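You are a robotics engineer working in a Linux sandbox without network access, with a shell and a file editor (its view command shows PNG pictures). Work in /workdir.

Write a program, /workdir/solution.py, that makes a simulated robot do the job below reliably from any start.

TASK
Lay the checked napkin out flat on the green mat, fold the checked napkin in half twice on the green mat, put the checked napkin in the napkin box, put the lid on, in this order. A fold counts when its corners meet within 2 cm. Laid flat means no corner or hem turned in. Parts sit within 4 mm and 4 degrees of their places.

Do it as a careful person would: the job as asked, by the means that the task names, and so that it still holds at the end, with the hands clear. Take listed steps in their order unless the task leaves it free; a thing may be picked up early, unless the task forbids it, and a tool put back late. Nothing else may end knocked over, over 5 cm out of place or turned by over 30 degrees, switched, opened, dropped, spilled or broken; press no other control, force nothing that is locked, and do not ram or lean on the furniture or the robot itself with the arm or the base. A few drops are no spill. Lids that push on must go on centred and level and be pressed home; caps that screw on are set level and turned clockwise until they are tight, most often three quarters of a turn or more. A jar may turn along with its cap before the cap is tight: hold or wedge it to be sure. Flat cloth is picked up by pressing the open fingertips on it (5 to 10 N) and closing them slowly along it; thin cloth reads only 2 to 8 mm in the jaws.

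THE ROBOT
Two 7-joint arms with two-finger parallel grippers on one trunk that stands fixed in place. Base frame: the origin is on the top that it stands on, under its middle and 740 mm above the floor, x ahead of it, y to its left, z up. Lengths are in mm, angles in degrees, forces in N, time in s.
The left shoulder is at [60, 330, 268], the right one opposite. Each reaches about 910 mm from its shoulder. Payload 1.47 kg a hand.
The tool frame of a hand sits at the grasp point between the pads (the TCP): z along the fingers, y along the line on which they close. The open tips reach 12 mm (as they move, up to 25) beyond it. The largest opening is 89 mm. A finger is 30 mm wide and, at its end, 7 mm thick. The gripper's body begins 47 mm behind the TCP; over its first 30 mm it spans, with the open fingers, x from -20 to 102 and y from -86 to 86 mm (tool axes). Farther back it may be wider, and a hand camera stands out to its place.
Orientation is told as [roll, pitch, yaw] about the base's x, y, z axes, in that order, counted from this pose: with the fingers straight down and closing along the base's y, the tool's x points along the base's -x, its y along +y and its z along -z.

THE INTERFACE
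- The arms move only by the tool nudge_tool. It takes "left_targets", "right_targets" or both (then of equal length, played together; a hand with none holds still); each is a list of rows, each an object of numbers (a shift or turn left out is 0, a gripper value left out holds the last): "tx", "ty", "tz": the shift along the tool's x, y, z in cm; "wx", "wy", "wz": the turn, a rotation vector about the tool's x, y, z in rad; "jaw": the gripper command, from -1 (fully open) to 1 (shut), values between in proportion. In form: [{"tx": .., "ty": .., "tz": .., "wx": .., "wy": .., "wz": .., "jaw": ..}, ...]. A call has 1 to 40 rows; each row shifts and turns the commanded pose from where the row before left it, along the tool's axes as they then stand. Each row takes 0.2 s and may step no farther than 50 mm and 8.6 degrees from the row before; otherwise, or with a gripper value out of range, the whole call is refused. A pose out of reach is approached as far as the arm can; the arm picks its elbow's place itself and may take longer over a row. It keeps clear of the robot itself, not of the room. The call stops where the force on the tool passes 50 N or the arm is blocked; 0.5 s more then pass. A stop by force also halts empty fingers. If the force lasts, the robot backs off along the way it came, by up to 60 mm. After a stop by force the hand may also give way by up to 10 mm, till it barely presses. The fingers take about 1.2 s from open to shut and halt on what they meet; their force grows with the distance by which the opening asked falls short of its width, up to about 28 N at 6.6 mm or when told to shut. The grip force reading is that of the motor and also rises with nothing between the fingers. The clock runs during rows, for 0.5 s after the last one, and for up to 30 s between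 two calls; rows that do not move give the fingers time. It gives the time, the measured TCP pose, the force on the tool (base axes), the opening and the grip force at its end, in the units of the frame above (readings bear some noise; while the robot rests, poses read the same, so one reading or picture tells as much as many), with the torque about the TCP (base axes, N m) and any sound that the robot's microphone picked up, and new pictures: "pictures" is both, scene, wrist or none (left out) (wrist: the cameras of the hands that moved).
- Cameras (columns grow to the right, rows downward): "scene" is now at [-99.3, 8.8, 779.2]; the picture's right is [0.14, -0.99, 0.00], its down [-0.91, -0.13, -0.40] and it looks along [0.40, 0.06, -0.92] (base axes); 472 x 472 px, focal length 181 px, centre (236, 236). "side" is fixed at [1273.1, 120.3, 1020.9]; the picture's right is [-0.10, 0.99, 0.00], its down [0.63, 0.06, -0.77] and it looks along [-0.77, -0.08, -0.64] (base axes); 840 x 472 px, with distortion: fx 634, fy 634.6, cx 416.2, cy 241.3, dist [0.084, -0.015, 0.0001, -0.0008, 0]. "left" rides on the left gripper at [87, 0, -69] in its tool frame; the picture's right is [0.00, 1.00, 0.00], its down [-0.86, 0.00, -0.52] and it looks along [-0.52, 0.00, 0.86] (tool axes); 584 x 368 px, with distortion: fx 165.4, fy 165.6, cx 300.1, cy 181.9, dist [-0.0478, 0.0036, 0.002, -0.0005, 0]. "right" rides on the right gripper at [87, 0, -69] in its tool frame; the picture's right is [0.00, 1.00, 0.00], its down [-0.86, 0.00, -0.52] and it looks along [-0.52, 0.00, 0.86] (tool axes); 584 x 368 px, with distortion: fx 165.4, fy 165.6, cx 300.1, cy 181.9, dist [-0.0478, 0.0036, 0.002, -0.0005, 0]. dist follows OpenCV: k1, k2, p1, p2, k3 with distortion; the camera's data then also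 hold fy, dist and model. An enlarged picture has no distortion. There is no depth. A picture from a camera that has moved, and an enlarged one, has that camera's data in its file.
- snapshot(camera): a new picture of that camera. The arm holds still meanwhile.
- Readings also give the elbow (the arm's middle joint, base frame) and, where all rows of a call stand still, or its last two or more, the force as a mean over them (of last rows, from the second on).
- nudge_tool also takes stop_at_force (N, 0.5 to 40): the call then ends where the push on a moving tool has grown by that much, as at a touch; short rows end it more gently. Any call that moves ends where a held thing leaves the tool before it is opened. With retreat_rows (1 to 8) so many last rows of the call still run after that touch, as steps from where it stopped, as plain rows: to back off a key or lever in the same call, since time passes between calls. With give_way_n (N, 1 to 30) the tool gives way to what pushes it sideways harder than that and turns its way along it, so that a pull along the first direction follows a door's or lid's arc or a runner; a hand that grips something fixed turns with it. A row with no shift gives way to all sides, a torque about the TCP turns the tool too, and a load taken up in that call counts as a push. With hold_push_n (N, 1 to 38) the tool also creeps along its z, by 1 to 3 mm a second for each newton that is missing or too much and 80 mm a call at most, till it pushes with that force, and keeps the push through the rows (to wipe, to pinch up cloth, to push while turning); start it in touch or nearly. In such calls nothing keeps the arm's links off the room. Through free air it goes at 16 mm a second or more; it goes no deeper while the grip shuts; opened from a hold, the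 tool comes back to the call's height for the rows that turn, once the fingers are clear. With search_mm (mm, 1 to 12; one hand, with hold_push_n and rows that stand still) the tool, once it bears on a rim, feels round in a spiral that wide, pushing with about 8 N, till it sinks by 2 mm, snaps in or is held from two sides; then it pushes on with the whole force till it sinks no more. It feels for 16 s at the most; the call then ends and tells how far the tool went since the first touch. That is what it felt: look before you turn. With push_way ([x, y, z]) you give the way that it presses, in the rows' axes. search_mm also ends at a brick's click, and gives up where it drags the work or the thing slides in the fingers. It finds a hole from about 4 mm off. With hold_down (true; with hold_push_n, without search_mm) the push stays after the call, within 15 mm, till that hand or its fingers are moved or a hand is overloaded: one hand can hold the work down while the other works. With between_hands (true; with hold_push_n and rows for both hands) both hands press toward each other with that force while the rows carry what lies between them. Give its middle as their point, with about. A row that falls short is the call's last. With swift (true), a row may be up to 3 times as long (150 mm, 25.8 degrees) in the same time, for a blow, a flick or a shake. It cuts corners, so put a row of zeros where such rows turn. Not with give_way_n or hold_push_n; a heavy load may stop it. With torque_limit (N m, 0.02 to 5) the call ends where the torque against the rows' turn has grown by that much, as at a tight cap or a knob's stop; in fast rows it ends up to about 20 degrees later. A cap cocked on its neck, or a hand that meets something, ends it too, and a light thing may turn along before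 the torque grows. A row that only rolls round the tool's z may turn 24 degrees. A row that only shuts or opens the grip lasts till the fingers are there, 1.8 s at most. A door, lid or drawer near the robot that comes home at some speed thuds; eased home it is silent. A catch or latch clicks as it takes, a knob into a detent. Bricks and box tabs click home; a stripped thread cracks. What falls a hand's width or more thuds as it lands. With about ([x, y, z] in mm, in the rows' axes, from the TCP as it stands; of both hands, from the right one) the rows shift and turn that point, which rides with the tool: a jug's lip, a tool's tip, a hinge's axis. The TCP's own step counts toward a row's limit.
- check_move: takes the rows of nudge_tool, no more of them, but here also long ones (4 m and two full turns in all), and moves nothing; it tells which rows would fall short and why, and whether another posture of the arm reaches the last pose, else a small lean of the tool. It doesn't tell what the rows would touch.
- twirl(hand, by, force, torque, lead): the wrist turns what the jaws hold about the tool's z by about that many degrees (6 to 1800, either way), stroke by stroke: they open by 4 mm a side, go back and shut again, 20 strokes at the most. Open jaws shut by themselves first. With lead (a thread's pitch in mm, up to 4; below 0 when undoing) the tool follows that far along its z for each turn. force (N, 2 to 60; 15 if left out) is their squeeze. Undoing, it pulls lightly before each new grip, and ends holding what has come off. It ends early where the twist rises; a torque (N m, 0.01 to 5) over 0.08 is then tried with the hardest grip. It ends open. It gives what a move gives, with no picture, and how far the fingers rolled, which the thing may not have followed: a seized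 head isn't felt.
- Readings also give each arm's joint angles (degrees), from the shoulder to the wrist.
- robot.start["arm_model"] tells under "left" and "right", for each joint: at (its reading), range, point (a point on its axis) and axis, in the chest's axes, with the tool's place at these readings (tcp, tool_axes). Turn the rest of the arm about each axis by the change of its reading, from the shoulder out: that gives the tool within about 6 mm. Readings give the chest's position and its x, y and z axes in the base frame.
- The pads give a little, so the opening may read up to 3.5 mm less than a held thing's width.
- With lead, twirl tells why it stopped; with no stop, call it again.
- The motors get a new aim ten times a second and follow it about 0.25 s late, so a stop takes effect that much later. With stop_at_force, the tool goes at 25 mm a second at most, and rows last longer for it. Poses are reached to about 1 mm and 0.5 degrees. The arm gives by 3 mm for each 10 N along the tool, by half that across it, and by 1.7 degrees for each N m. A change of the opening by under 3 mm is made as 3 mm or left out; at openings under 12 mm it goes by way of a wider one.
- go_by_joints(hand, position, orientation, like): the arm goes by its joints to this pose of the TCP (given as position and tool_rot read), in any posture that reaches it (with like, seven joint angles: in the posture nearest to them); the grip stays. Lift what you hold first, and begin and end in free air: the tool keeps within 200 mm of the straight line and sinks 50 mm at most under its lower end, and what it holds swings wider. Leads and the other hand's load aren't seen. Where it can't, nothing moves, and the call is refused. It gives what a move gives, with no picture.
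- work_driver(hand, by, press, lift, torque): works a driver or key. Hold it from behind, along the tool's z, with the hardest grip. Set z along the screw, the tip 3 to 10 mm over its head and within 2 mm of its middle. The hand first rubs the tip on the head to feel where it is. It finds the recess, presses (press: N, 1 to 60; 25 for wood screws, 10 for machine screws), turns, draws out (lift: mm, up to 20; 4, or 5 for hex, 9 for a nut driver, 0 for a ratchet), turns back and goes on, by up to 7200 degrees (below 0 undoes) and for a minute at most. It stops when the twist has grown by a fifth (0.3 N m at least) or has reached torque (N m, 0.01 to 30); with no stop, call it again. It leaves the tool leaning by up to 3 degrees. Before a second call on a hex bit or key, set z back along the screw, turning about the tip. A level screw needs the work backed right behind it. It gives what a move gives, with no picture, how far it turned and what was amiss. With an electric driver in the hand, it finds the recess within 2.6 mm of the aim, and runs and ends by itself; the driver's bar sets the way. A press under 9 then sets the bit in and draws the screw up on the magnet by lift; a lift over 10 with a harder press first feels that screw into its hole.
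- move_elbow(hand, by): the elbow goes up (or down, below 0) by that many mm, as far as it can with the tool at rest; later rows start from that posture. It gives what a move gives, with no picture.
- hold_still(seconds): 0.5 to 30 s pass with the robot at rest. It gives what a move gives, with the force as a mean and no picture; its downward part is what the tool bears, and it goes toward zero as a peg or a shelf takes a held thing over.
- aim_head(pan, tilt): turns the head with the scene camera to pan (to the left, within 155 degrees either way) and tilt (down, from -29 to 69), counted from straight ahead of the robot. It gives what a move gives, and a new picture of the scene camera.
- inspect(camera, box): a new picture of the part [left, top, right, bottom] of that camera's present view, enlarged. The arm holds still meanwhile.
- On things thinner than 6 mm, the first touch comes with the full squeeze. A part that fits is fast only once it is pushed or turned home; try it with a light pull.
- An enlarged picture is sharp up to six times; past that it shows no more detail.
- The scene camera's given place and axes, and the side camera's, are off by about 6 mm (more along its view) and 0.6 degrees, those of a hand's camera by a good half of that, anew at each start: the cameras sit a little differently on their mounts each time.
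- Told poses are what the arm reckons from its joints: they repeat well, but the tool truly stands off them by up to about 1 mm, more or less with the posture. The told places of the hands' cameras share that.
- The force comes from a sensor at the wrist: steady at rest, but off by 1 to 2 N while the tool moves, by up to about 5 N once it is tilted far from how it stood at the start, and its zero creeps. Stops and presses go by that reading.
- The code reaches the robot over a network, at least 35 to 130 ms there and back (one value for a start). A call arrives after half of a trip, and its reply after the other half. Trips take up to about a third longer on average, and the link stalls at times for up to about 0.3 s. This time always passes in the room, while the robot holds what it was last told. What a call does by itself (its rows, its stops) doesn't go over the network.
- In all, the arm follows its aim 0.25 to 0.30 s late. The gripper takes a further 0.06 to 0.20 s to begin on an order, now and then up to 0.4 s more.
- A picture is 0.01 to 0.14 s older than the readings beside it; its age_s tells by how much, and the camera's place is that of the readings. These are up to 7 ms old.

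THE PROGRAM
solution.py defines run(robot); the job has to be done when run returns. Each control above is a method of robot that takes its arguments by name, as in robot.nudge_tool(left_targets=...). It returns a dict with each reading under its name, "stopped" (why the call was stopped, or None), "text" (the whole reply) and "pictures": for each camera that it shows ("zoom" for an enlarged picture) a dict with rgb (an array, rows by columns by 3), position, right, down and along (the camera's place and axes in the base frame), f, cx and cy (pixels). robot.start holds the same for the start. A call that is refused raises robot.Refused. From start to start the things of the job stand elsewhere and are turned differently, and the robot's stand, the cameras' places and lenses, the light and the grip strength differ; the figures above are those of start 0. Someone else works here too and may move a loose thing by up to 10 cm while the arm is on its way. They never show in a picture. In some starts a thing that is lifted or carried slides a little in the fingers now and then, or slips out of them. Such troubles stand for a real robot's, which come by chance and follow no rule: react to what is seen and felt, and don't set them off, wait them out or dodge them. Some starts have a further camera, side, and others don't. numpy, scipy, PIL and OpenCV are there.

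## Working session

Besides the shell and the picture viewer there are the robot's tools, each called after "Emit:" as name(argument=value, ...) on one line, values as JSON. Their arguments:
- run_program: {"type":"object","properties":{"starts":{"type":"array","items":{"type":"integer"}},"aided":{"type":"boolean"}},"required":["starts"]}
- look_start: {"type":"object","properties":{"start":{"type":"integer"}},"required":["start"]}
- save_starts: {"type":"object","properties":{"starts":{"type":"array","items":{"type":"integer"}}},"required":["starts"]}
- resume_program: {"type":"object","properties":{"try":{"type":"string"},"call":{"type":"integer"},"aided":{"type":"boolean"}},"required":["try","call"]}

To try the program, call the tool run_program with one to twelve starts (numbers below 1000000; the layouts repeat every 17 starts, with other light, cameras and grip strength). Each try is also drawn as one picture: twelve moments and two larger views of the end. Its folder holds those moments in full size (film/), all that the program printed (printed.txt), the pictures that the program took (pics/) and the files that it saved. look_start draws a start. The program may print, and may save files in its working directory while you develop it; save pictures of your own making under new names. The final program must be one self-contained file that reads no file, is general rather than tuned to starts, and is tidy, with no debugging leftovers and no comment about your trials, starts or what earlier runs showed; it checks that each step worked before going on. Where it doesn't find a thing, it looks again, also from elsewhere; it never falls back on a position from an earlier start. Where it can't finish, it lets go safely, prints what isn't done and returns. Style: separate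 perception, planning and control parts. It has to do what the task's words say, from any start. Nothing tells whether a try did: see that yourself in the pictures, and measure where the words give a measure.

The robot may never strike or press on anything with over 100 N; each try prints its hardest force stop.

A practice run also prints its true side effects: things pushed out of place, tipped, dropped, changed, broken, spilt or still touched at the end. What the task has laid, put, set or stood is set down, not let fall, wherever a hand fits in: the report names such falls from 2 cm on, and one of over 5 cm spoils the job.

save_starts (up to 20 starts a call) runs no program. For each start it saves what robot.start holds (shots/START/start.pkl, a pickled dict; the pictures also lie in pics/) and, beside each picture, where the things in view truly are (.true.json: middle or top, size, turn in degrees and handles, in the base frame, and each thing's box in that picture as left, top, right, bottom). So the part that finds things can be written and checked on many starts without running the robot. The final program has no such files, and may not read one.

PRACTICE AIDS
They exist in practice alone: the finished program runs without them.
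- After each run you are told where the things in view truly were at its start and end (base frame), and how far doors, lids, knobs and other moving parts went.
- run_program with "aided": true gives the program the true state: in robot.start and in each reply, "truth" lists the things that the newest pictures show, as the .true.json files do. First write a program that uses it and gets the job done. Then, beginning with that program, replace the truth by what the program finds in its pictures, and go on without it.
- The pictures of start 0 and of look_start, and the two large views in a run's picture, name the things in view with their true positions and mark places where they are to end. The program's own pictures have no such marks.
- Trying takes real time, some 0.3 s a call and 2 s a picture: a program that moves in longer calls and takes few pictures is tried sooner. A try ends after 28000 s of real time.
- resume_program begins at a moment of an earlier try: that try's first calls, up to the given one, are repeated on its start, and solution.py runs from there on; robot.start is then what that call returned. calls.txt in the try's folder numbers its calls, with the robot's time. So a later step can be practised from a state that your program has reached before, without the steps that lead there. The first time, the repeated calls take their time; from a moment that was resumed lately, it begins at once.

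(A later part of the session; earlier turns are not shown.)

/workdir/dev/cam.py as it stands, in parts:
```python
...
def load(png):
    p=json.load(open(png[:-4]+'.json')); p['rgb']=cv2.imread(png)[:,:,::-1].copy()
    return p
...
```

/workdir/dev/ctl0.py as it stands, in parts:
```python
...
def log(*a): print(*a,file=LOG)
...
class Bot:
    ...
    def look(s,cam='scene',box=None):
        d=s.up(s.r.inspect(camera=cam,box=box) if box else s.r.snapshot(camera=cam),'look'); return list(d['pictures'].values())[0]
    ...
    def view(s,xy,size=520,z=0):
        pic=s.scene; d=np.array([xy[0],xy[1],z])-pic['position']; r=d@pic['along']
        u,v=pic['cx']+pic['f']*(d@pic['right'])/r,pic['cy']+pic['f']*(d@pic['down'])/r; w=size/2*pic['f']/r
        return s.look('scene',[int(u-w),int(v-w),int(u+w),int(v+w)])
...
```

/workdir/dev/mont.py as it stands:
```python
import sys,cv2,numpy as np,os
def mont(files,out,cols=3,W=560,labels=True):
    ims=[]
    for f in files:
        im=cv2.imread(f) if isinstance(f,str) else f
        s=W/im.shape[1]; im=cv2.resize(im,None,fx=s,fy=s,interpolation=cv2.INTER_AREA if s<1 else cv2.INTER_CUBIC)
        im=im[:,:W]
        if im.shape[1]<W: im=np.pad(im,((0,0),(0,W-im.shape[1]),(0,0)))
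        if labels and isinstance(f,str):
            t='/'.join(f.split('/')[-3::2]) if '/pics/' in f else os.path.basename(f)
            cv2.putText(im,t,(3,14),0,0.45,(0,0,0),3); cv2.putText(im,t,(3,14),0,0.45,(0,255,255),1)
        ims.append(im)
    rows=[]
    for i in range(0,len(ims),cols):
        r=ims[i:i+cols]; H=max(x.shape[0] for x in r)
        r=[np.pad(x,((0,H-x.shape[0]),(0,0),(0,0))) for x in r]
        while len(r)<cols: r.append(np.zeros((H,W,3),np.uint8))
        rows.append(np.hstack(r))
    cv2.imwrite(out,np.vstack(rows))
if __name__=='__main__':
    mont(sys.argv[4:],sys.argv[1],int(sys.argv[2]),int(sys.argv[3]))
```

View /workdir/v/m.png

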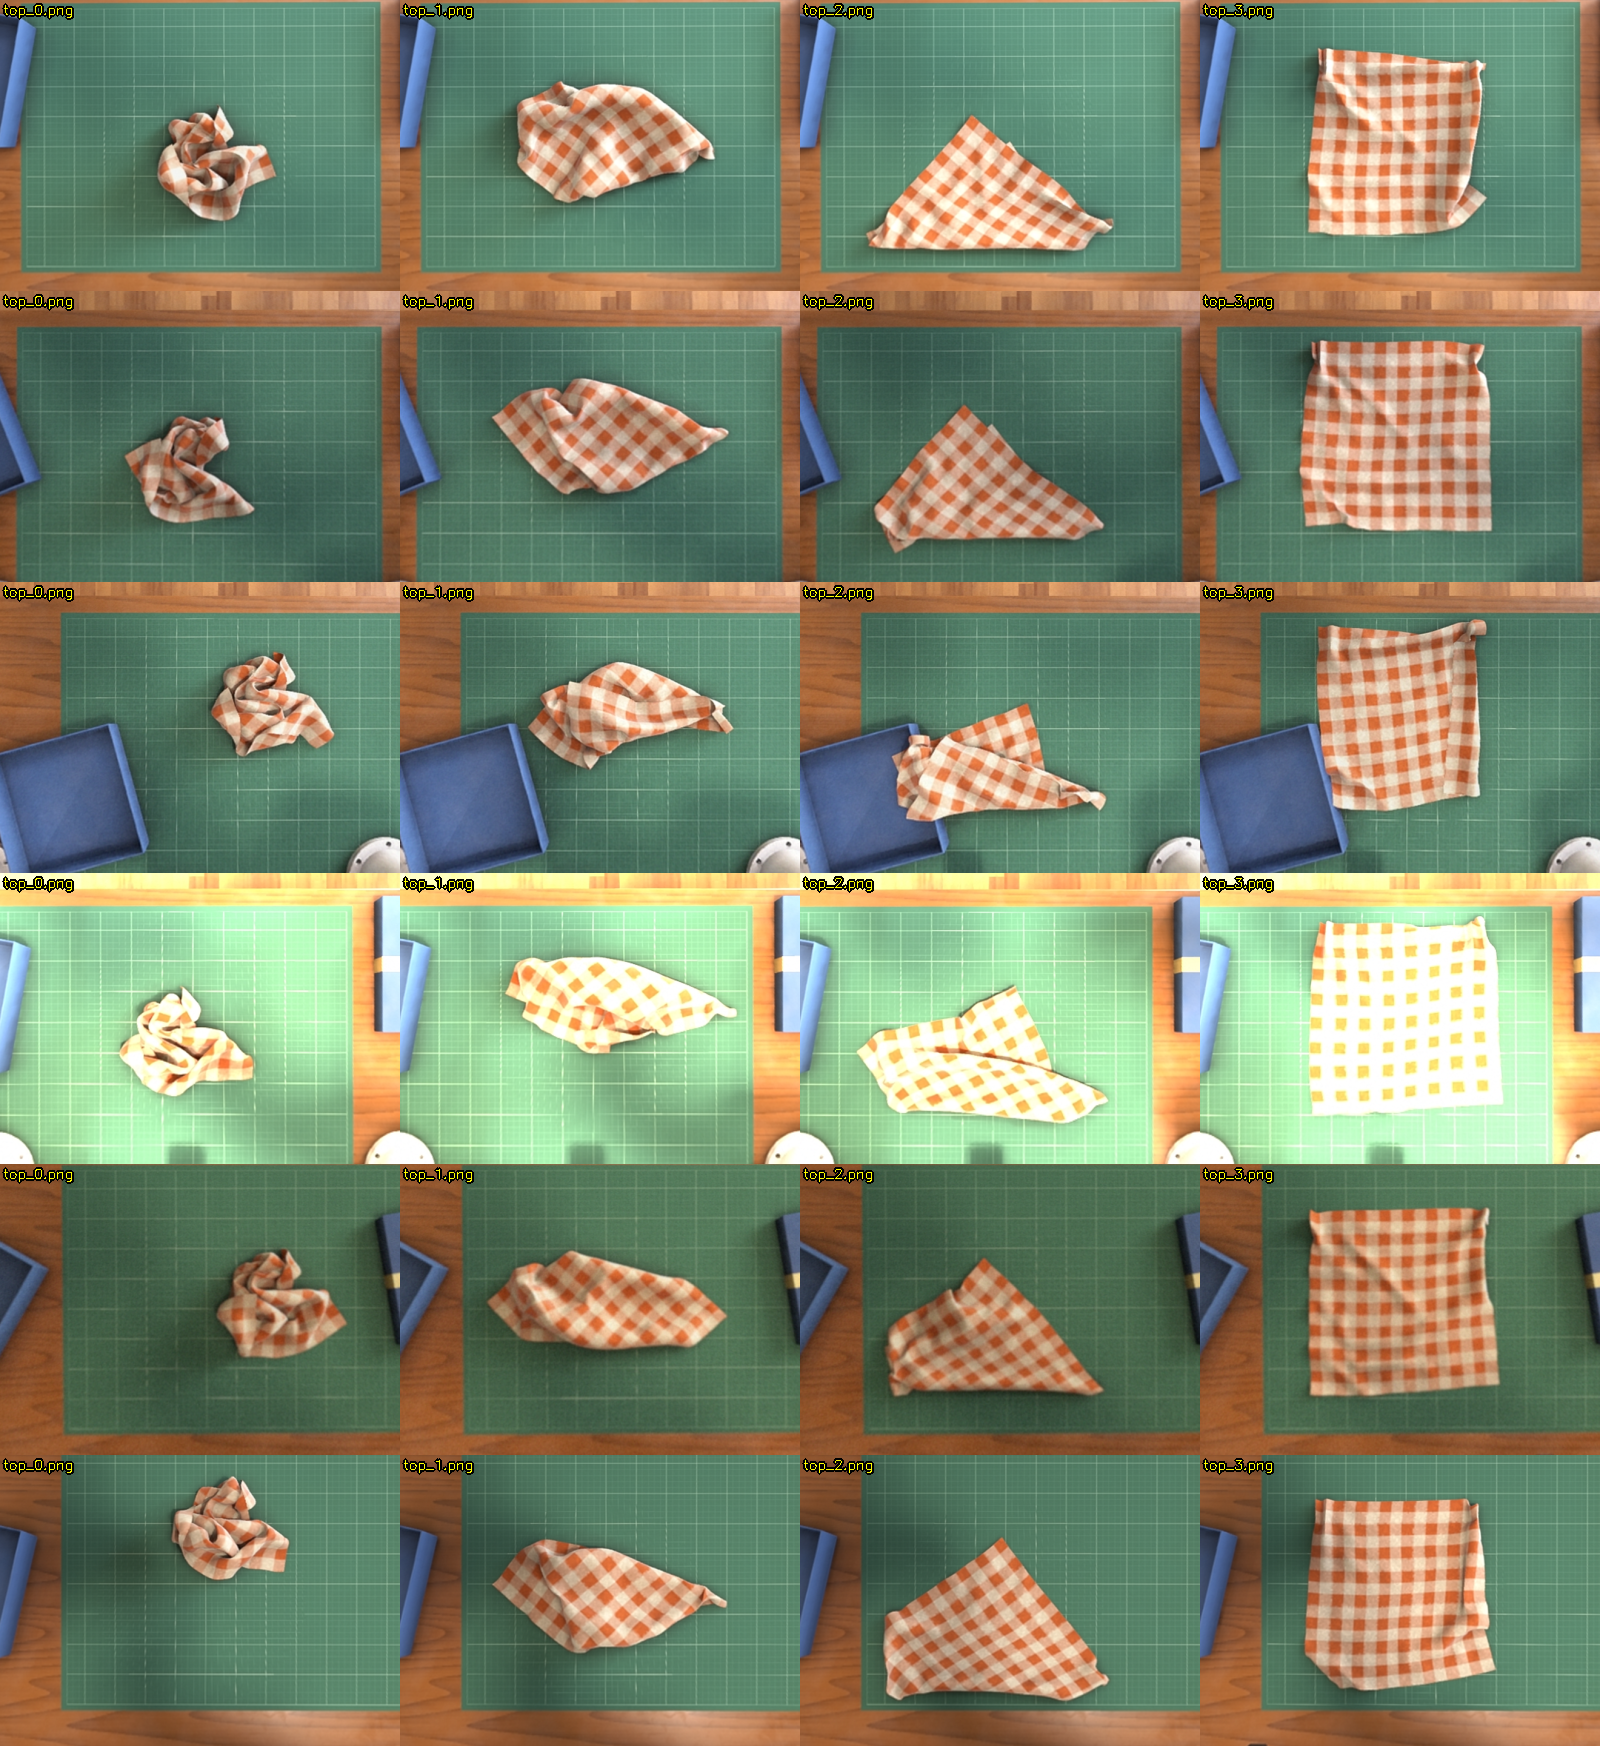

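```bash
cd /workdir; for s in 7 3 0 4 14 15; do grep corners runs/005_start$s/log.txt | tail -1; done; cat runs/005_start3/pics/064_zoom.json; echo; python3 -c "
import cv2,pickle,json
print(cv2.imread('runs/005_start3/pics/064_zoom.png').shape)
s=pickle.load(open('shots/0/start.pkl','rb')); print(s.keys()); print({k:(v if k!='rgb' else v.shape) for k,v in s['pictures']['left'].items()}); print(json.dumps(s['arm_model']['left'],default=str))
for i in range(17):
    T=json.load(open(f'shots/{i}/pics/000_scene.true.json'))['things']
    print(i,[(t['name'][-4:],t.get('centre',t.get('top'))[:2],t.get('yaw'),t.get('size')) for t in T if 'centre' in t or 'mat' in t['name']])
"; cat runs/019_start3/printed.txt | tail -5
```

```text
   corners [[560.0, 132.0, 12.0], [258.0, 153.0, 1.0], [315.0, -143.0, 3.0], [538.0, -143.0, 1.0]] 0.8 top 27.0 sides [302.9 301.4 223.  276.1]
   corners [[511.0, 139.0, 13.0], [213.0, 151.0, 4.0], [205.0, -151.0, 1.0], [505.0, -133.0, 1.0]] 0.91 top 22.0 sides [298.4 302.1 300.5 272.3]
   corners [[467.0, 105.0, 1.0], [184.0, 73.0, 32.0], [196.0, -98.0, 8.0], [450.0, -164.0, 13.0]] 0.73 top 32.0 sides [286.5 173.1 262.5 269.8]
   corners [[464.0, 128.0, 1.0], [152.0, 139.0, 5.0], [169.0, -167.0, 1.0], [464.0, -139.0, 1.0]] 0.9 top 17.0 sides [312.2 306.5 296.3 267. ]
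   corners [[560.0, 64.0, 15.0], [259.0, 68.0, 7.0], [273.0, -244.0, 1.0], [557.0, -228.0, 1.0]] 0.91 top 21.0 sides [301.1 312.4 284.5 292.4]
   corners [[587.0, 7.0, 9.0], [316.0, -15.0, 1.0], [311.0, -287.0, 8.0], [581.0, -256.0, 1.0]] 0.86 top 24.0 sides [272.  272.1 271.9 263.2]
{"position": [356.7, 0.6, 455.0], "right": [0.0045, -1.0, 0.0055], "down": [-0.9425, -0.0024, 0.3342], "along": [-0.3342, -0.0066, -0.9425], "f": 281.7, "cx": 307.5, "cy": 323.0, "age_s": 0.053}
(372, 584, 3)
dict_keys(['stopped', 'text', 'clock', 'left_position', 'left_tool_rot', 'left_force', 'left_moment', 'left_opening', 'left_gripper_force', 'left_joint angles', 'left_elbow', 'right_position', 'right_tool_rot', 'right_force', 'right_moment', 'right_opening', 'right_gripper_force', 'right_joint angles', 'right_elbow', 'chest position', 'chest axes', 'head pan, tilt', 'pictures', 'arm_model'])
{'position': array([276. , 456.5, 395.3]), 'right': array([ 1.1e-03,  1.0e+00, -7.0e-04]), 'down': array([ 8.551e-01, -6.000e-04,  5.185e-01]), 'along': array([ 0.5185, -0.0012, -0.8551]), 'f': 165.4, 'cx': 300.1, 'cy': 181.9, 'fy': 165.6, 'dist': array([-0.0478,  0.0036,  0.002 , -0.0005,  0.    ]), 'model': 'radial', 'age_s': 0.03, 'rgb': (368, 584, 3)}
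{"at": [-50.85, -32.18, 21.24, 128.0, 11.23, 82.52, 145.88], "range": [[-175.0, 175.0], [-116.0, 118.0], [-175.0, 175.0], [-3.0, 181.0], [-175.0, 175.0], [-95.0, 178.0], [-175.0, 175.0]], "point": [[60.0, 330.0, 0.0], [60.0, 330.0, 0.0], [-38.5, 209.0, 248.0], [2.4, 229.1, 274.1], [300.2, 412.6, 304.9], [300.2, 412.6, 304.9], [363.1, 455.3, 208.0]], "axis": [[0.0, 0.0, -1.0], [-0.7755, 0.6313, 0.0], [0.3362, 0.413, -0.8464], [-0.5292, 0.8262, 0.193], [-0.8209, -0.5561, 0.13], [-0.5609, 0.8279, -0.0001], [-0.0002, -0.0001, 1.0]], "slides": [false, false, false, false, false, false, false], "tcp": [363.1, 455.3, 58.2], "tool_axes": [[-1.0, -0.0001, -0.0002], [-0.0001, 1.0, 0.0001], [0.0002, 0.0001, -1.0]]}
0 [('pkin', [336.0, -126.0], None, None), (' mat', [265.0, -100.0], 90.0, [600.0, 450.0]), (' box', [253.0, 158.0], -163.0, [202.0, 202.0, 40.0]), (' lid', [307.0, -322.0], -24.0, [212.0, 212.0, 44.0])]
1 [('pkin', [405.0, -17.0], None, None), (' mat', [365.0, 0.0], 90.0, [600.0, 450.0]), (' box', [404.0, 256.0], -71.0, [202.0, 202.0, 40.0]), (' lid', [346.0, -241.0], 1.0, [212.0, 212.0, 44.0])]
2 [('pkin', [410.0, 13.0], None, None), (' mat', [365.0, 50.0], 90.0, [600.0, 450.0]), (' box', [456.0, 231.0], 88.0, [202.0, 202.0, 40.0]), (' lid', [358.0, -209.0], 138.0, [212.0, 212.0, 44.0])]
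3 [('pkin', [316.0, 19.0], None, None), (' mat', [315.0, 0.0], 90.0, [600.0, 450.0]), (' box', [345.0, 248.0], -158.0, [202.0, 202.0, 40.0]), (' lid', [368.0, -260.0], -38.0, [212.0, 212.0, 44.0])]
4 [('pkin', [270.0, 39.0], None, None), (' mat', [265.0, 50.0], 90.0, [600.0, 450.0]), (' box', [288.0, 306.0], -10.0, [202.0, 202.0, 40.0]), (' lid', [280.0, -213.0], -101.0, [212.0, 212.0, 44.0])]
5 [('pkin', [448.0, -49.0], None, None), (' mat', [365.0, -50.0], 90.0, [600.0, 450.0]), (' box', [398.0, 225.0], 141.0, [202.0, 202.0, 40.0]), (' lid', [436.0, -314.0], -29.0, [212.0, 212.0, 44.0])]
6 [('pkin', [474.0, -90.0], None, None), (' mat', [415.0, -150.0], 90.0, [600.0, 450.0]), (' box', [416.0, 122.0], -102.0, [202.0, 202.0, 40.0]), (' lid', [394.0, -446.0], 91.0, [212.0, 212.0, 44.0])]
7 [('pkin', [375.0, -5.0], None, None), (' mat', [415.0, 0.0], 90.0, [600.0, 450.0]), (' box', [516.0, 263.0], -10.0, [202.0, 202.0, 40.0]), (' lid', [467.0, -303.0], 89.0, [212.0, 212.0, 44.0])]
8 [('pkin', [383.0, -50.0], None, None), (' mat', [315.0, -50.0], 90.0, [600.0, 450.0]), (' box', [309.0, 169.0], -151.0, [202.0, 202.0, 40.0]), (' lid', [294.0, -331.0], 148.0, [212.0, 212.0, 44.0])]
9 [('pkin', [324.0, -57.0], None, None), (' mat', [315.0, -50.0], 90.0, [600.0, 450.0]), (' box', [337.0, 121.0], 168.0, [202.0, 202.0, 40.0]), (' lid', [318.0, -288.0], 57.0, [212.0, 212.0, 44.0])]
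10 [('pkin', [415.0, -133.0], None, None), (' mat', [415.0, -100.0], 90.0, [600.0, 450.0]), (' box', [378.0, 108.0], 133.0, [202.0, 202.0, 40.0]), (' lid', [363.0, -360.0], 57.0, [212.0, 212.0, 44.0])]
11 [('pkin', [395.0, 33.0], None, None), (' mat', [365.0, 0.0], 90.0, [600.0, 450.0]), (' box', [398.0, 247.0], 42.0, [202.0, 202.0, 40.0]), (' lid', [342.0, -184.0], -69.0, [212.0, 212.0, 44.0])]
12 [('pkin', [239.0, -25.0], None, None), (' mat', [265.0, -50.0], 90.0, [600.0, 450.0]), (' box', [312.0, 223.0], 57.0, [202.0, 202.0, 40.0]), (' lid', [390.0, -433.0], -173.0, [212.0, 212.0, 44.0])]
13 [('pkin', [353.0, -42.0], None, None), (' mat', [365.0, -50.0], 90.0, [600.0, 450.0]), (' box', [341.0, 155.0], -114.0, [202.0, 202.0, 40.0]), (' lid', [458.0, -328.0], -79.0, [212.0, 212.0, 44.0])]
14 [('pkin', [410.0, -187.0], None, None), (' mat', [415.0, -150.0], 90.0, [600.0, 450.0]), (' box', [431.0, 63.0], -30.0, [202.0, 202.0, 40.0]), (' lid', [411.0, -434.0], 27.0, [212.0, 212.0, 44.0])]
15 [('pkin', [538.0, -164.0], None, None), (' mat', [465.0, -200.0], 90.0, [600.0, 450.0]), (' box', [453.0, 89.0], 167.0, [202.0, 202.0, 40.0]), (' lid', [510.0, -434.0], 98.0, [212.0, 212.0, 44.0])]
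16 [('pkin', [456.0, -157.0], None, None), (' mat', [465.0, -200.0], 90.0, [600.0, 450.0]), (' box', [518.0, 37.0], -107.0, [202.0, 202.0, 40.0]), (' lid', [442.0, -468.0], -145.0, [212.0, 212.0, 44.0])]
```

```bash
cd /workdir; python3 dev/mont.py v/m.png 6 300 $(for i in $(seq 0 16); do echo shots/$i/pics/000_scene.png; done)
```

```text
(no output)
```

View /workdir/v/m.png

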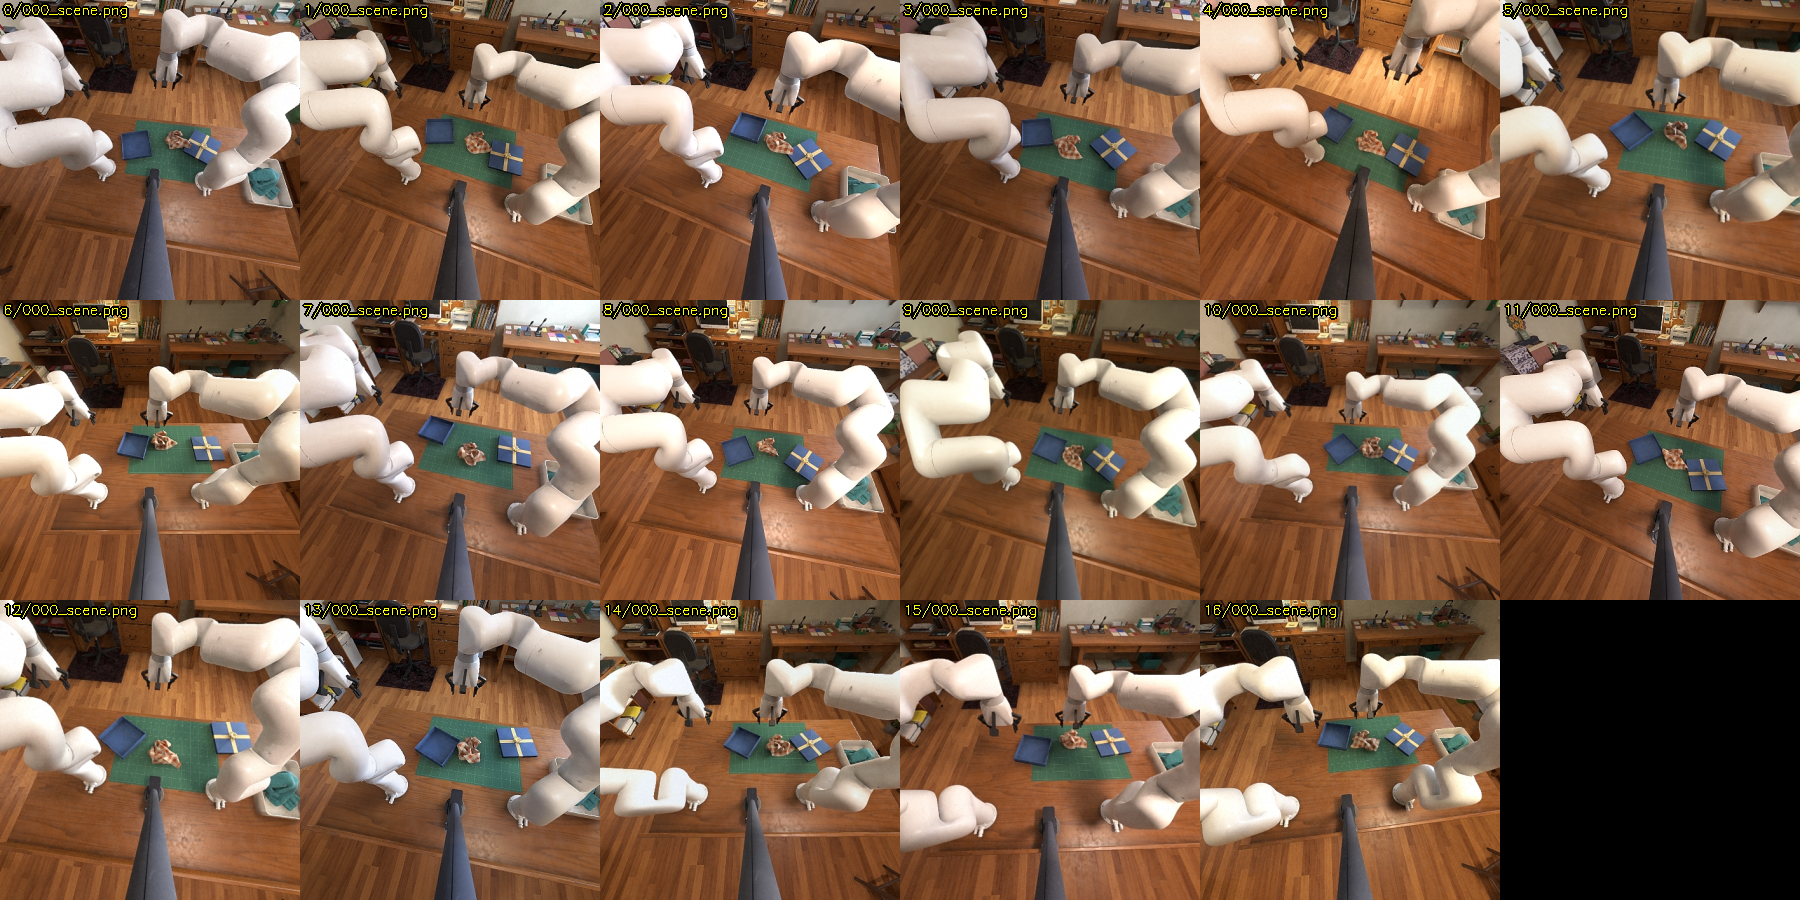

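```bash
cd /workdir; mkdir -p src; cat > src/a_base.py <<'EOF'
"""Lays a napkin out flat, folds it twice, puts it in its box and puts the lid on.

The file has five parts: geometry, perception, planning, control and the job itself.
Lengths are in mm, angles in degrees, forces in N; places are in the robot's base frame.
"""
import itertools
from dataclasses import dataclass, field, replace

import cv2
import numpy as np
from scipy.optimize import least_squares
from scipy.spatial.transform import Rotation

HANDS = ('left', 'right')
SHOULDER = {'left': np.array([60., 330.]), 'right': np.array([60., -330.])}
UP = np.array([0., 0., 1.])


class Setback(Exception):
    """A step did not work out; it may be tried again after a new look."""


class GiveUp(Exception):
    """The job cannot be finished."""


# ======================================================================================
# Geometry
# ======================================================================================

def length(v):
    return float(np.linalg.norm(v))


def unit(v):
    return np.asarray(v, float) / max(length(v), 1e-9)


def heading(v):
    return float(np.degrees(np.arctan2(v[1], v[0])))


def way(angle):
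    return np.array([np.cos(np.radians(angle)), np.sin(np.radians(angle))])


def left_of(v):
    return np.array([-v[1], v[0]])


def wrap(angle, period=360):
    return (angle + period / 2) % period - period / 2


def turned(v, angle):
    c, s = way(angle)
    return np.asarray(v) @ np.array([[c, s], [-s, c]])


def normal_toward(along, toward):
    """The unit normal of a direction, on the side that `toward` points to."""
    normal = left_of(unit(along))
    return normal if normal @ toward >= 0 else -normal


def at_height(xy, z):
    xy = np.asarray(xy, float)
    return np.concatenate([xy, np.full(xy.shape[:-1] + (1,), float(z))], -1)


def distance_to_segment(points, a, b):
    share = np.clip((points - a) @ (b - a) / max((b - a) @ (b - a), 1e-9), 0, 1)
    return np.linalg.norm(points - a - np.multiply.outer(share, b - a), axis=-1)


def fit_line(points):
    """A point on the line through the points, its way from first to last, and the scatter."""
    middle = points.mean(0)
    along = np.linalg.svd(points - middle, full_matrices=False)[2][0]
    along = along if along @ (points[-1] - points[0]) >= 0 else -along
    return middle, along, float(np.std((points - middle) @ left_of(along)))


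def crossing(point_a, way_a, point_b, way_b):
    steps = np.linalg.lstsq(np.stack([way_a, -way_b], 1), point_b - point_a, rcond=None)[0]
    return point_a + steps[0] * way_a


def gap_between(a, b):
    """How far two convex polygons are apart at least; below zero where they overlap."""
    normals = [left_of(unit(q - p)) for shape in (a, b) for p, q in zip(shape, np.roll(shape, 1, 0))]
    return max(max((a @ n).min() - (b @ n).max(), (b @ n).min() - (a @ n).max()) for n in normals)


@dataclass
class Block:
    """An upright square block: the box, or the lid without its bow."""
    centre: np.ndarray
    yaw: float
    side: float
    top: float
    foot: float = 0.

    def corners(self):
        return self.centre + np.array([way(self.yaw + 45 + 90 * k) for k in range(4)]) * self.side / 2 ** .5

    def vertices(self):
        return np.vstack([at_height(self.corners(), self.foot), at_height(self.corners(), self.top)])
EOF
cat > src/b_see.py <<'EOF'


# ======================================================================================
# Perception
# ======================================================================================

BOX = Block(np.zeros(2), 0., side=202., top=40.)
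LID = Block(np.zeros(2), 0., side=212., top=24.)


class View:
    """A picture with its camera; `mount` corrects the camera's place and turn in its own axes."""

    def __init__(self, picture, mount=np.zeros(6)):
        axes = np.array([picture[name] for name in ('right', 'down', 'along')], float)
        self.picture = picture
        self.origin = np.asarray(picture['position'], float) + mount[:3] @ axes
        self.axes = Rotation.from_rotvec(mount[3:], degrees=True).as_matrix() @ axes

    def project(self, points):
        lens = self.picture
        x, y, z = np.moveaxis((np.asarray(points, float) - self.origin) @ self.axes.T, -1, 0)
        z = np.where(z > 0.35 * np.hypot(x, y), z, np.nan)
        x, y = x / z, y / z
        k1, k2, p1, p2, k3 = lens.get('dist', np.zeros(5))
        r = x * x + y * y
        gain = 1 + k1 * r + k2 * r ** 2 + k3 * r ** 3
        u = x * gain + 2 * p1 * x * y + p2 * (r + 2 * x * x)
        v = y * gain + p1 * (r + 2 * y * y) + 2 * p2 * x * y
        return np.stack([lens['f'] * u + lens['cx'], lens.get('fy', lens['f']) * v + lens['cy']], -1)

    def colours(self, pixels):
        """The colours at a grid of pixels; black outside the picture."""
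        pixels = np.nan_to_num(pixels, nan=-9).astype(np.float32) - 0.5
        return cv2.remap(self.picture['rgb'].astype(np.float32), pixels[..., 0], pixels[..., 1],
                         cv2.INTER_LINEAR)


class TopView:
    """A picture mapped onto a level plane; rows run along x and columns along y."""

    def __init__(self, view, low, high, z=0., step=1.):
        self.low, self.step = np.asarray(low, float), step
        self.xy = np.stack(np.meshgrid(np.arange(low[0], high[0], step), np.arange(low[1], high[1], step),
                                       indexing='ij'), -1)
        self.rgb = view.colours(view.project(at_height(self.xy, z)))
        self.seen = self.rgb.sum(-1) > 0

    def places(self, contour):
        return self.low + contour.reshape(-1, 2)[:, ::-1] * self.step

    def inside(self, polygon):
        pixels = np.round((polygon - self.low)[:, ::-1] / self.step).astype(np.int32)
        return cv2.fillPoly(np.zeros(self.seen.shape, np.uint8), [pixels], 1) > 0

    def read(self, layer, places):
        index = np.round((places - self.low) / self.step).astype(int)
        index = np.clip(index, 0, np.array(layer.shape[:2]) - 1)
        return layer[index[..., 0], index[..., 1]]


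def greenness(rgb):
    return (rgb[..., 1] - rgb[..., 0]) / (rgb.sum(-1) + 20)


def blueness(rgb):
    return (rgb[..., 2] - np.maximum(rgb[..., 0], rgb[..., 1])) / (rgb.sum(-1) + 20)


def warmth(rgb):
    return (rgb[..., 0] - rgb[..., 2]) / (rgb.sum(-1) + 20)


def is_blue(rgb):
    return (blueness(rgb) > -0.005) & (warmth(rgb) < -0.06)


def is_green(rgb):
    return (greenness(rgb) > 0.05) & (blueness(rgb) < -0.015)


def tidy(mask, operation, size):
    kernel = cv2.getStructuringElement(cv2.MORPH_ELLIPSE, (size, size))
    return cv2.morphologyEx(mask.astype(np.uint8), operation, kernel) > 0


def largest_contour(mask):
    contours = cv2.findContours(mask.astype(np.uint8), cv2.RETR_EXTERNAL, cv2.CHAIN_APPROX_NONE)[0]
    return max(contours, key=cv2.contourArea, default=None)


# ----- mat, box and lid ---------------------------------------------------------------

TABLE_LOW, TABLE_HIGH = (-30, -780), (840, 780)


@dataclass
class Mat:
    low: np.ndarray
    high: np.ndarray

    @property
    def centre(self):
        return (self.low + self.high) / 2

    def margin(self, points):
        """How far the outermost of the points lies inside the mat."""
        return float(min((points - self.low).min(), (self.high - points).min()))


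def find_mat(view):
    top = TopView(view, TABLE_LOW, TABLE_HIGH, step=3.)
    green = tidy(is_green(cv2.GaussianBlur(top.rgb, (0, 0), 1)), cv2.MORPH_OPEN, 3)
    contour = largest_contour(tidy(green, cv2.MORPH_CLOSE, 5))
    if contour is None:
        return None
    places = top.places(contour)
    mat = Mat(np.percentile(places, 2, 0), np.percentile(places, 98, 0))
    return mat if min(mat.high - mat.low) > 380 else None


def find_blocks(view):
    """The rough places of the box and the lid, by name, as far as the view shows them."""
    top = TopView(view, TABLE_LOW, TABLE_HIGH, z=LID.top, step=5.)
    blue = is_blue(top.rgb).astype(np.float32)
    best, best_yaw = np.zeros_like(blue), np.zeros_like(blue)
    grid = np.stack(np.meshgrid(*[np.arange(-30, 31) * top.step] * 2, indexing='ij'), -1)
    for yaw in range(0, 90, 3):
        square = (np.abs(turned(grid, -yaw)).max(-1) <= LID.side / 2).astype(np.float32)
        cover = cv2.filter2D(blue, -1, square / square.sum(), borderType=cv2.BORDER_CONSTANT)
        best_yaw[cover > best] = yaw
        best = np.maximum(best, cover)
    found = {}
    for _ in range(2):
        peak = np.unravel_index(best.argmax(), best.shape)
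        if best[peak] < 0.42:
            break
        centre, yaw = top.xy[peak], float(best_yaw[peak])
        name = 'lid' if has_ribbon(top, centre, yaw) else 'box'
        found.setdefault(name, replace(LID if name == 'lid' else BOX, centre=centre, yaw=yaw))
        best[np.linalg.norm(top.xy - centre, axis=-1) < 190] = 0
    return found


def has_ribbon(top, centre, yaw):
    """Whether a yellow cross runs over a blue square."""
    yellow = (warmth(top.rgb) > 0.04) & (np.abs(greenness(top.rgb)) < 0.1)
    arms = 0
    for k in range(4):
        along = way(yaw + 90 * k)
        strip = (centre + np.arange(25, 75, 5)[:, None, None] * along
                 + np.arange(-30, 31, 5)[None, :, None] * left_of(along))
        arms += top.read(yellow, strip).any(1).mean() > 0.7
    return arms >= 3


def block_edges(view, block, reach):
    """Where the outline of a blue block runs in a picture, within `reach` mm of where it is expected.

    Gives, for each find, the two vertices and the share between them, the pixel and its normal.
    """
    vertices = block.vertices()
    foot = view.origin[:2]
    shadow = foot + (vertices[:, :2] - foot) * (view.origin[2] / (view.origin[2] - vertices[:, 2:]))
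    hull = cv2.convexHull(shadow.astype(np.float32), returnPoints=False)[:, 0]
    finds = []
    for a, b in zip(hull, np.roll(hull, -1)):
        if a % 4 == b % 4:
            continue
        shares = np.linspace(0.06, 0.94, 30)
        points = vertices[a] + shares[:, None] * (vertices[b] - vertices[a])
        outward = at_height(normal_toward((vertices[b] - vertices[a])[:2], points[15, :2] - block.centre), 0)
        pixels = view.project(points)
        tangent = view.project(points + unit(vertices[b] - vertices[a])) - pixels
        outer = view.project(points + outward) - pixels
        for share, pixel, along, out in zip(shares, pixels, tangent, outer):
            if np.isfinite([pixel, along, out]).all():
                normal = normal_toward(along, out)
                shift = blue_step(view, pixel, normal, max(reach * (out @ normal), 2.))
                if shift is not None:
                    finds.append((a, b, share, *(pixel + shift * normal), *normal))
    return np.array(finds).reshape(-1, 7)


def blue_step(view, pixel, normal, reach):
    """How many pixels along a normal blue gives way to another colour, or None."""
    steps = np.arange(-reach - 3, reach + 3.01, 0.25)
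    rgb = view.colours((pixel + steps[:, None] * normal)[None])[0]
    blue, lit = is_blue(rgb), rgb.sum(-1) > 45
    ends = [i for i in range(10, len(steps) - 11)
            if blue[i - 6:i + 1].all() and not blue[i + 1:i + 9].any() and lit[i + 10]]
    if not ends:
        return None
    i = min(ends, key=lambda k: abs(steps[k]))
    span = rgb[i - 9:i + 10]
    inner, outer = span[:2].mean(0), span[-2:].mean(0)
    mix = (span - inner) @ (outer - inner) / max((outer - inner) @ (outer - inner), 1.)
    return steps[i + 9] + 0.125 - 0.25 * np.clip(mix, 0, 1).sum()


def edge_misfit(view, block, finds):
    vertices = block.vertices()
    a, b = vertices[finds[:, 0].astype(int)], vertices[finds[:, 1].astype(int)]
    pixels = view.project(a + finds[:, 2:3] * (b - a))
    return np.nan_to_num(((pixels - finds[:, 3:5]) * finds[:, 5:7]).sum(1))


def fit_block(pictures, block, mount, calibrate=False, reaches=(30, 12, 5, 3)):
    """Fits a block to its outline in the pictures, and with `calibrate` the camera's mount too.

    Gives the block and the mount, or None where too little of the outline agrees.
    """
    def unpack(x):
        fitted = replace(block, centre=x[:2], yaw=x[2], side=block.side + x[3])
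        return fitted, mount + x[4:] if calibrate else mount

    def misfit(x):
        fitted, corrected = unpack(x)
        parts = [edge_misfit(View(p, corrected), fitted, f) for p, f in zip(pictures, finds)]
        return np.concatenate(parts + [x[3:] * prior])

    prior = np.array([1.] + ([0.15] * 3 + [1.5] * 3) * calibrate)
    x = np.array([*block.centre, block.yaw] + [0.] * len(prior))
    for reach in reaches:
        fitted, corrected = unpack(x)
        finds = [block_edges(View(p, corrected), fitted, reach) for p in pictures]
        if sum(map(len, finds)) < 30:
            return None
        x = least_squares(misfit, x, loss='soft_l1' if reach > 10 else 'cauchy', f_scale=0.5).x
    agreeing = np.vstack(finds)[np.abs(misfit(x)[:-len(prior)]) < 1]
    sides = np.bincount(agreeing[:, 0].astype(int) % 4, minlength=4)
    return unpack(x) if np.sort(sides)[1] >= 6 else None


def clutter(view, polygon):
    """The share of a patch of the table that is neither bare wood nor bare mat."""
    top = TopView(view, polygon.min(0), polygon.max(0), step=5.)
    patch = top.inside(polygon) & top.seen
    bare = (warmth(top.rgb) > 0.1) | is_green(top.rgb) | is_blue(top.rgb)
    return float((patch & ~bare).sum() / max(patch.sum(), 1))


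# ----- napkin -------------------------------------------------------------------------

OUTLINE_STEP = 2.


@dataclass
class Corner:
    """A tip of the cloth's outline; `quality` tells how much it looks like a corner of the napkin."""
    place: np.ndarray
    index: int
    back: np.ndarray
    ahead: np.ndarray
    angle: float
    quality: float

    @property
    def inward(self):
        return unit(self.back + self.ahead)


@dataclass
class Cloth:
    """The napkin from above; its outline runs anticlockwise."""
    top: TopView
    mask: np.ndarray
    outline: np.ndarray
    weave: np.ndarray
    corners: list = field(default_factory=list)

    @property
    def area(self):
        return float(self.mask.sum() * self.top.step ** 2)

    @property
    def centre(self):
        return self.top.xy[self.mask].mean(0)

    def along_outline(self, index, start, stop):
        """The outline from `start` to `stop` mm after the point `index`; before it where negative."""
        steps = np.arange(start, stop + np.sign(stop - start), np.sign(stop - start) * OUTLINE_STEP)
        return self.outline[(index + np.round(steps / OUTLINE_STEP).astype(int)) % len(self.outline)]

    def covers(self, places):
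        return self.top.read(self.mask, np.asarray(places))

    def follows_checks(self, place, along, radius=30):
        """From 1 where the checks round a place run with a direction to -1 where they run aslant."""
        near = self.weave[np.linalg.norm(self.top.xy - place, axis=-1) < radius]
        return float((near.sum() * np.exp(-4j * np.radians(heading(along)))).real / (np.abs(near).sum() + 1e-6))


def cloth_mask(top, mat):
    """Where the napkin is: told from the mat by its colour, and from the wood by its pale checks."""
    rgb = cv2.GaussianBlur(top.rgb, (0, 0), 0.8)
    depth = np.minimum((top.xy - mat.low).min(-1), (mat.high - top.xy).min(-1))
    green = is_green(rgb) & (depth > 0)
    if not green.any():
        return np.zeros_like(green)
    limit = 0.3 * np.median(greenness(rgb)[green])
    not_mat = (greenness(rgb) < limit) & (warmth(rgb) > -0.02) & (rgb.sum(-1) > 60)
    mask = not_mat & (depth > 6)
    wood = (depth < -12) & (warmth(rgb) > 0.1)
    if wood.any():
        pale = not_mat & (depth <= 6) & (warmth(rgb) < 0.55 * np.median(warmth(rgb)[wood]))
        pale = tidy(pale, cv2.MORPH_OPEN, 9)
        mask |= tidy(mask | pale, cv2.MORPH_CLOSE, 35) & not_mat & (depth <= 6)
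    for shoulder in SHOULDER.values():
        mask &= np.linalg.norm(top.xy - shoulder, axis=-1) > 95
    return tidy(tidy(mask, cv2.MORPH_OPEN, 5), cv2.MORPH_CLOSE, 5)


def find_cloth(view, mat, z=1.):
    top = TopView(view, mat.low - 30, mat.high + 30, z)
    contour = largest_contour(cloth_mask(top, mat))
    if contour is None or cv2.contourArea(contour) < 5000:
        return None
    mask = cv2.drawContours(np.zeros(top.seen.shape, np.uint8), [contour], -1, 1, -1) > 0
    cloth = Cloth(top, mask, even_outline(top.places(contour)), weave_of(top, mask))
    cloth.corners = find_corners(cloth)
    return cloth


def even_outline(points):
    if np.sum(points[:, 0] * np.roll(points[:, 1], -1) - points[:, 1] * np.roll(points[:, 0], -1)) < 0:
        points = points[::-1]
    points = sum(np.roll(points, k, 0) for k in range(-2, 3)) / 5
    run = np.concatenate([[0], np.cumsum(np.linalg.norm(np.diff(points, axis=0), axis=1))])
    steps = np.arange(0, run[-1], OUTLINE_STEP)
    return np.stack([np.interp(steps, run, points[:, k]) for k in range(2)], 1)


def weave_of(top, mask):
    """The run of the checks at each place: a complex number with four times their heading."""
    shade = cv2.GaussianBlur(np.log(top.rgb[..., 1:].sum(-1) + 20), (0, 0), 1.5)
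    slope = cv2.Sobel(shade, cv2.CV_32F, 0, 1) + 1j * cv2.Sobel(shade, cv2.CV_32F, 1, 0)
    inner = tidy(mask, cv2.MORPH_ERODE, 11)
    strength = np.minimum(np.abs(slope), np.percentile(np.abs(slope)[mask], 85)) ** 2
    return inner * strength * np.exp(4j * np.angle(slope))


def find_corners(cloth):
    outline, span = cloth.outline, int(26 / OUTLINE_STEP)
    back, ahead = np.roll(outline, span, 0) - outline, np.roll(outline, -span, 0) - outline
    angles = np.degrees(np.arctan2(back[:, 1], back[:, 0]) - np.arctan2(ahead[:, 1], ahead[:, 0])) % 360
    sharpest = np.min([np.roll(angles, k) for k in range(-span, span + 1)], 0)
    corners = []
    for index in np.flatnonzero((angles == sharpest) & (angles < 145)):
        (a, way_a, rough_a), (b, way_b, rough_b) = (
            fit_line(cloth.along_outline(index, sign * 6, sign * 42)) for sign in (-1, 1))
        angle = (heading(way_a) - heading(way_b)) % 360
        place = crossing(a, way_a, b, way_b)
        blunt = length(place - outline[index])
        checks = cloth.follows_checks(outline[index] + 32 * unit(way_a + way_b),
                                      turned(unit(way_a + way_b), 45))
        quality = (np.exp(-((angle - 90) / 24) ** 2 - (max(rough_a, rough_b) / 2.5) ** 2 - (blunt / 10) ** 2)
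                   * np.clip(0.4 + checks, 0, 1))
        corners.append(Corner(place if blunt < 5 else outline[index], index, way_a, way_b, angle, quality))
    return corners
EOF
cat > dev/lib.py <<'EOF'
import sys,os,glob,json,pickle
import numpy as np,cv2
sys.path.insert(0,'/workdir/dev')
from mont import mont
np.set_printoptions(precision=1,suppress=True,linewidth=200)
def load_src(parts='ab'):
    src=''.join(open(f).read() for f in sorted(glob.glob('/workdir/src/[%s]_*.py'%parts)))
    import types; m=types.ModuleType('S'); sys.modules['S']=m
    class D:
        def __getattr__(s,k): return lambda *a,**k:None
    m.DEV=D(); exec(compile(src,'src','exec'),m.__dict__); return m
def load(png):
    p=json.load(open(png[:-4]+'.json')); p['rgb']=cv2.imread(png)[:,:,::-1].copy(); return p
def draw(cloth,marks=(),crop=None):
    t=cloth.top; im=np.ascontiguousarray(np.clip(t.rgb,0,255).astype(np.uint8)[::-1,::-1,::-1]); H,W=im.shape[:2]
    px=lambda p:(int(round(W-1-(p[1]-t.low[1])/t.step)),int(round(H-1-(p[0]-t.low[0])/t.step)))
    for p in cloth.outline[::2]: cv2.circle(im,px(p),0,(255,0,255),-1)
    for c in cloth.corners:
        col=(0,0,255) if c.quality>0.4 else (255,0,0)
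        cv2.circle(im,px(c.place),4,col,1); cv2.putText(im,'%d'%(c.quality*100),px(c.place-c.inward*22+[-6,14]),0,0.6,col,2)
    for p in marks: cv2.drawMarker(im,px(p),(0,0,0),cv2.MARKER_CROSS,14,2)
    return im
EOF
cat > dev/t1.py <<'EOF'
from lib import *
S=load_src()
for i in range(17):
    s=pickle.load(open(f'/workdir/shots/{i}/start.pkl','rb')); T=json.load(open(f'/workdir/shots/{i}/pics/000_scene.true.json'))['things']
    tr={t['name']:t for t in T}; v=S.View(s['pictures']['scene']); m=S.find_mat(v); B=S.find_blocks(v)
    out=[i,'mat',m.centre-tr['green mat']['top'][:2],m.high-m.low]
    for k,n in (('box','napkin box'),('lid','bow lid')):
        b=B.get(k); out+=[k,None if b is None else (b.centre-tr[n]['centre'][:2],S.wrap(b.yaw-tr[n]['yaw'],90))]
    print(*out)
ims=[]
for s,mx,my in((7,415,0),(3,315,0),(0,265,-100),(4,265,50),(14,415,-150),(15,465,-200)):
    mat=S.Mat(np.array([mx-225,my-300.]),np.array([mx+225,my+300.]))
    fs=[f for f in sorted(glob.glob(f'/workdir/runs/005_start{s}/pics/*_zoom.png')) if load(f)['position'][2]<600]
    for f in fs:
        c=S.find_cloth(S.View(load(f)),mat); ims.append(draw(c))
mont(ims,'/workdir/v/m.png',4,450)
EOF
cd dev; time python3 t1.py; grep -n "!" ../runs/005_start0/log.txt | head -5
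```

```text
0 mat [3.5 5.5] [441. 591.] box (array([2., 2.]), 1.0) lid (array([8., 7.]), -3.0)
1 mat [2.5 9. ] [435. 588.] box (array([1., 9.]), -1.0) lid (array([-1., 11.]), -1.0)
2 mat [ 1. -2.] [438. 588.] box (array([-6., -1.]), 2.0) lid (array([-3.,  4.]), 3.0)
3 mat [  9.  -13.5] [444. 597.] box (array([ 5., -8.]), -1.0) lid (array([  7., -10.]), -1.0)
4 mat [5.  8.5] [438. 585.] box (array([7., 9.]), 1.0) lid (array([ 5., 18.]), -1.0)
5 mat [11.5 -2.5] [441. 585.] box (array([ 12., -10.]), 0.0) lid (array([9., 4.]), -1.0)
6 mat [12.5  3. ] [441. 588.] box (array([14.,  3.]), 0.0) lid (array([ 6., 11.]), -1.0)
7 mat [-1.  0.] [438. 588.] box (array([-1., -8.]), -2.0) lid (array([-7.,  3.]), 1.0)
8 mat [-1.5  0.5] [435. 585.] box (array([1., 1.]), 1.0) lid (array([-4.,  6.]), 2.0)
9 mat [-12.   -8.5] [432. 585.] box (array([-7., -6.]), 0.0) lid (array([-13.,  -2.]), 0.0)
9:    ! stops so far: 1, the hardest at 50 N
10:    ! stopped in row 18 (left hand): the force on the tool passed its limit at 50 N (the readings are from after the stop); the commanded pose is now the measured one
13:    ! stops so far: 1, the hardest at 50 N
15:    ! stops so far: 1, the hardest at 50 N
17:    ! stops so far: 1, the hardest at 50 NTraceback (most recent call last):
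  File "/workdir/dev/t1.py", line 6, in <module>
    out=[i,'mat',m.centre-tr['green mat']['top'][:2],m.high-m.low]
                 ^^^^^^^^
AttributeError: 'NoneType' object has no attribute 'centre'

real	0m1.828s
user	0m1.724s
sys	0m0.194s
```

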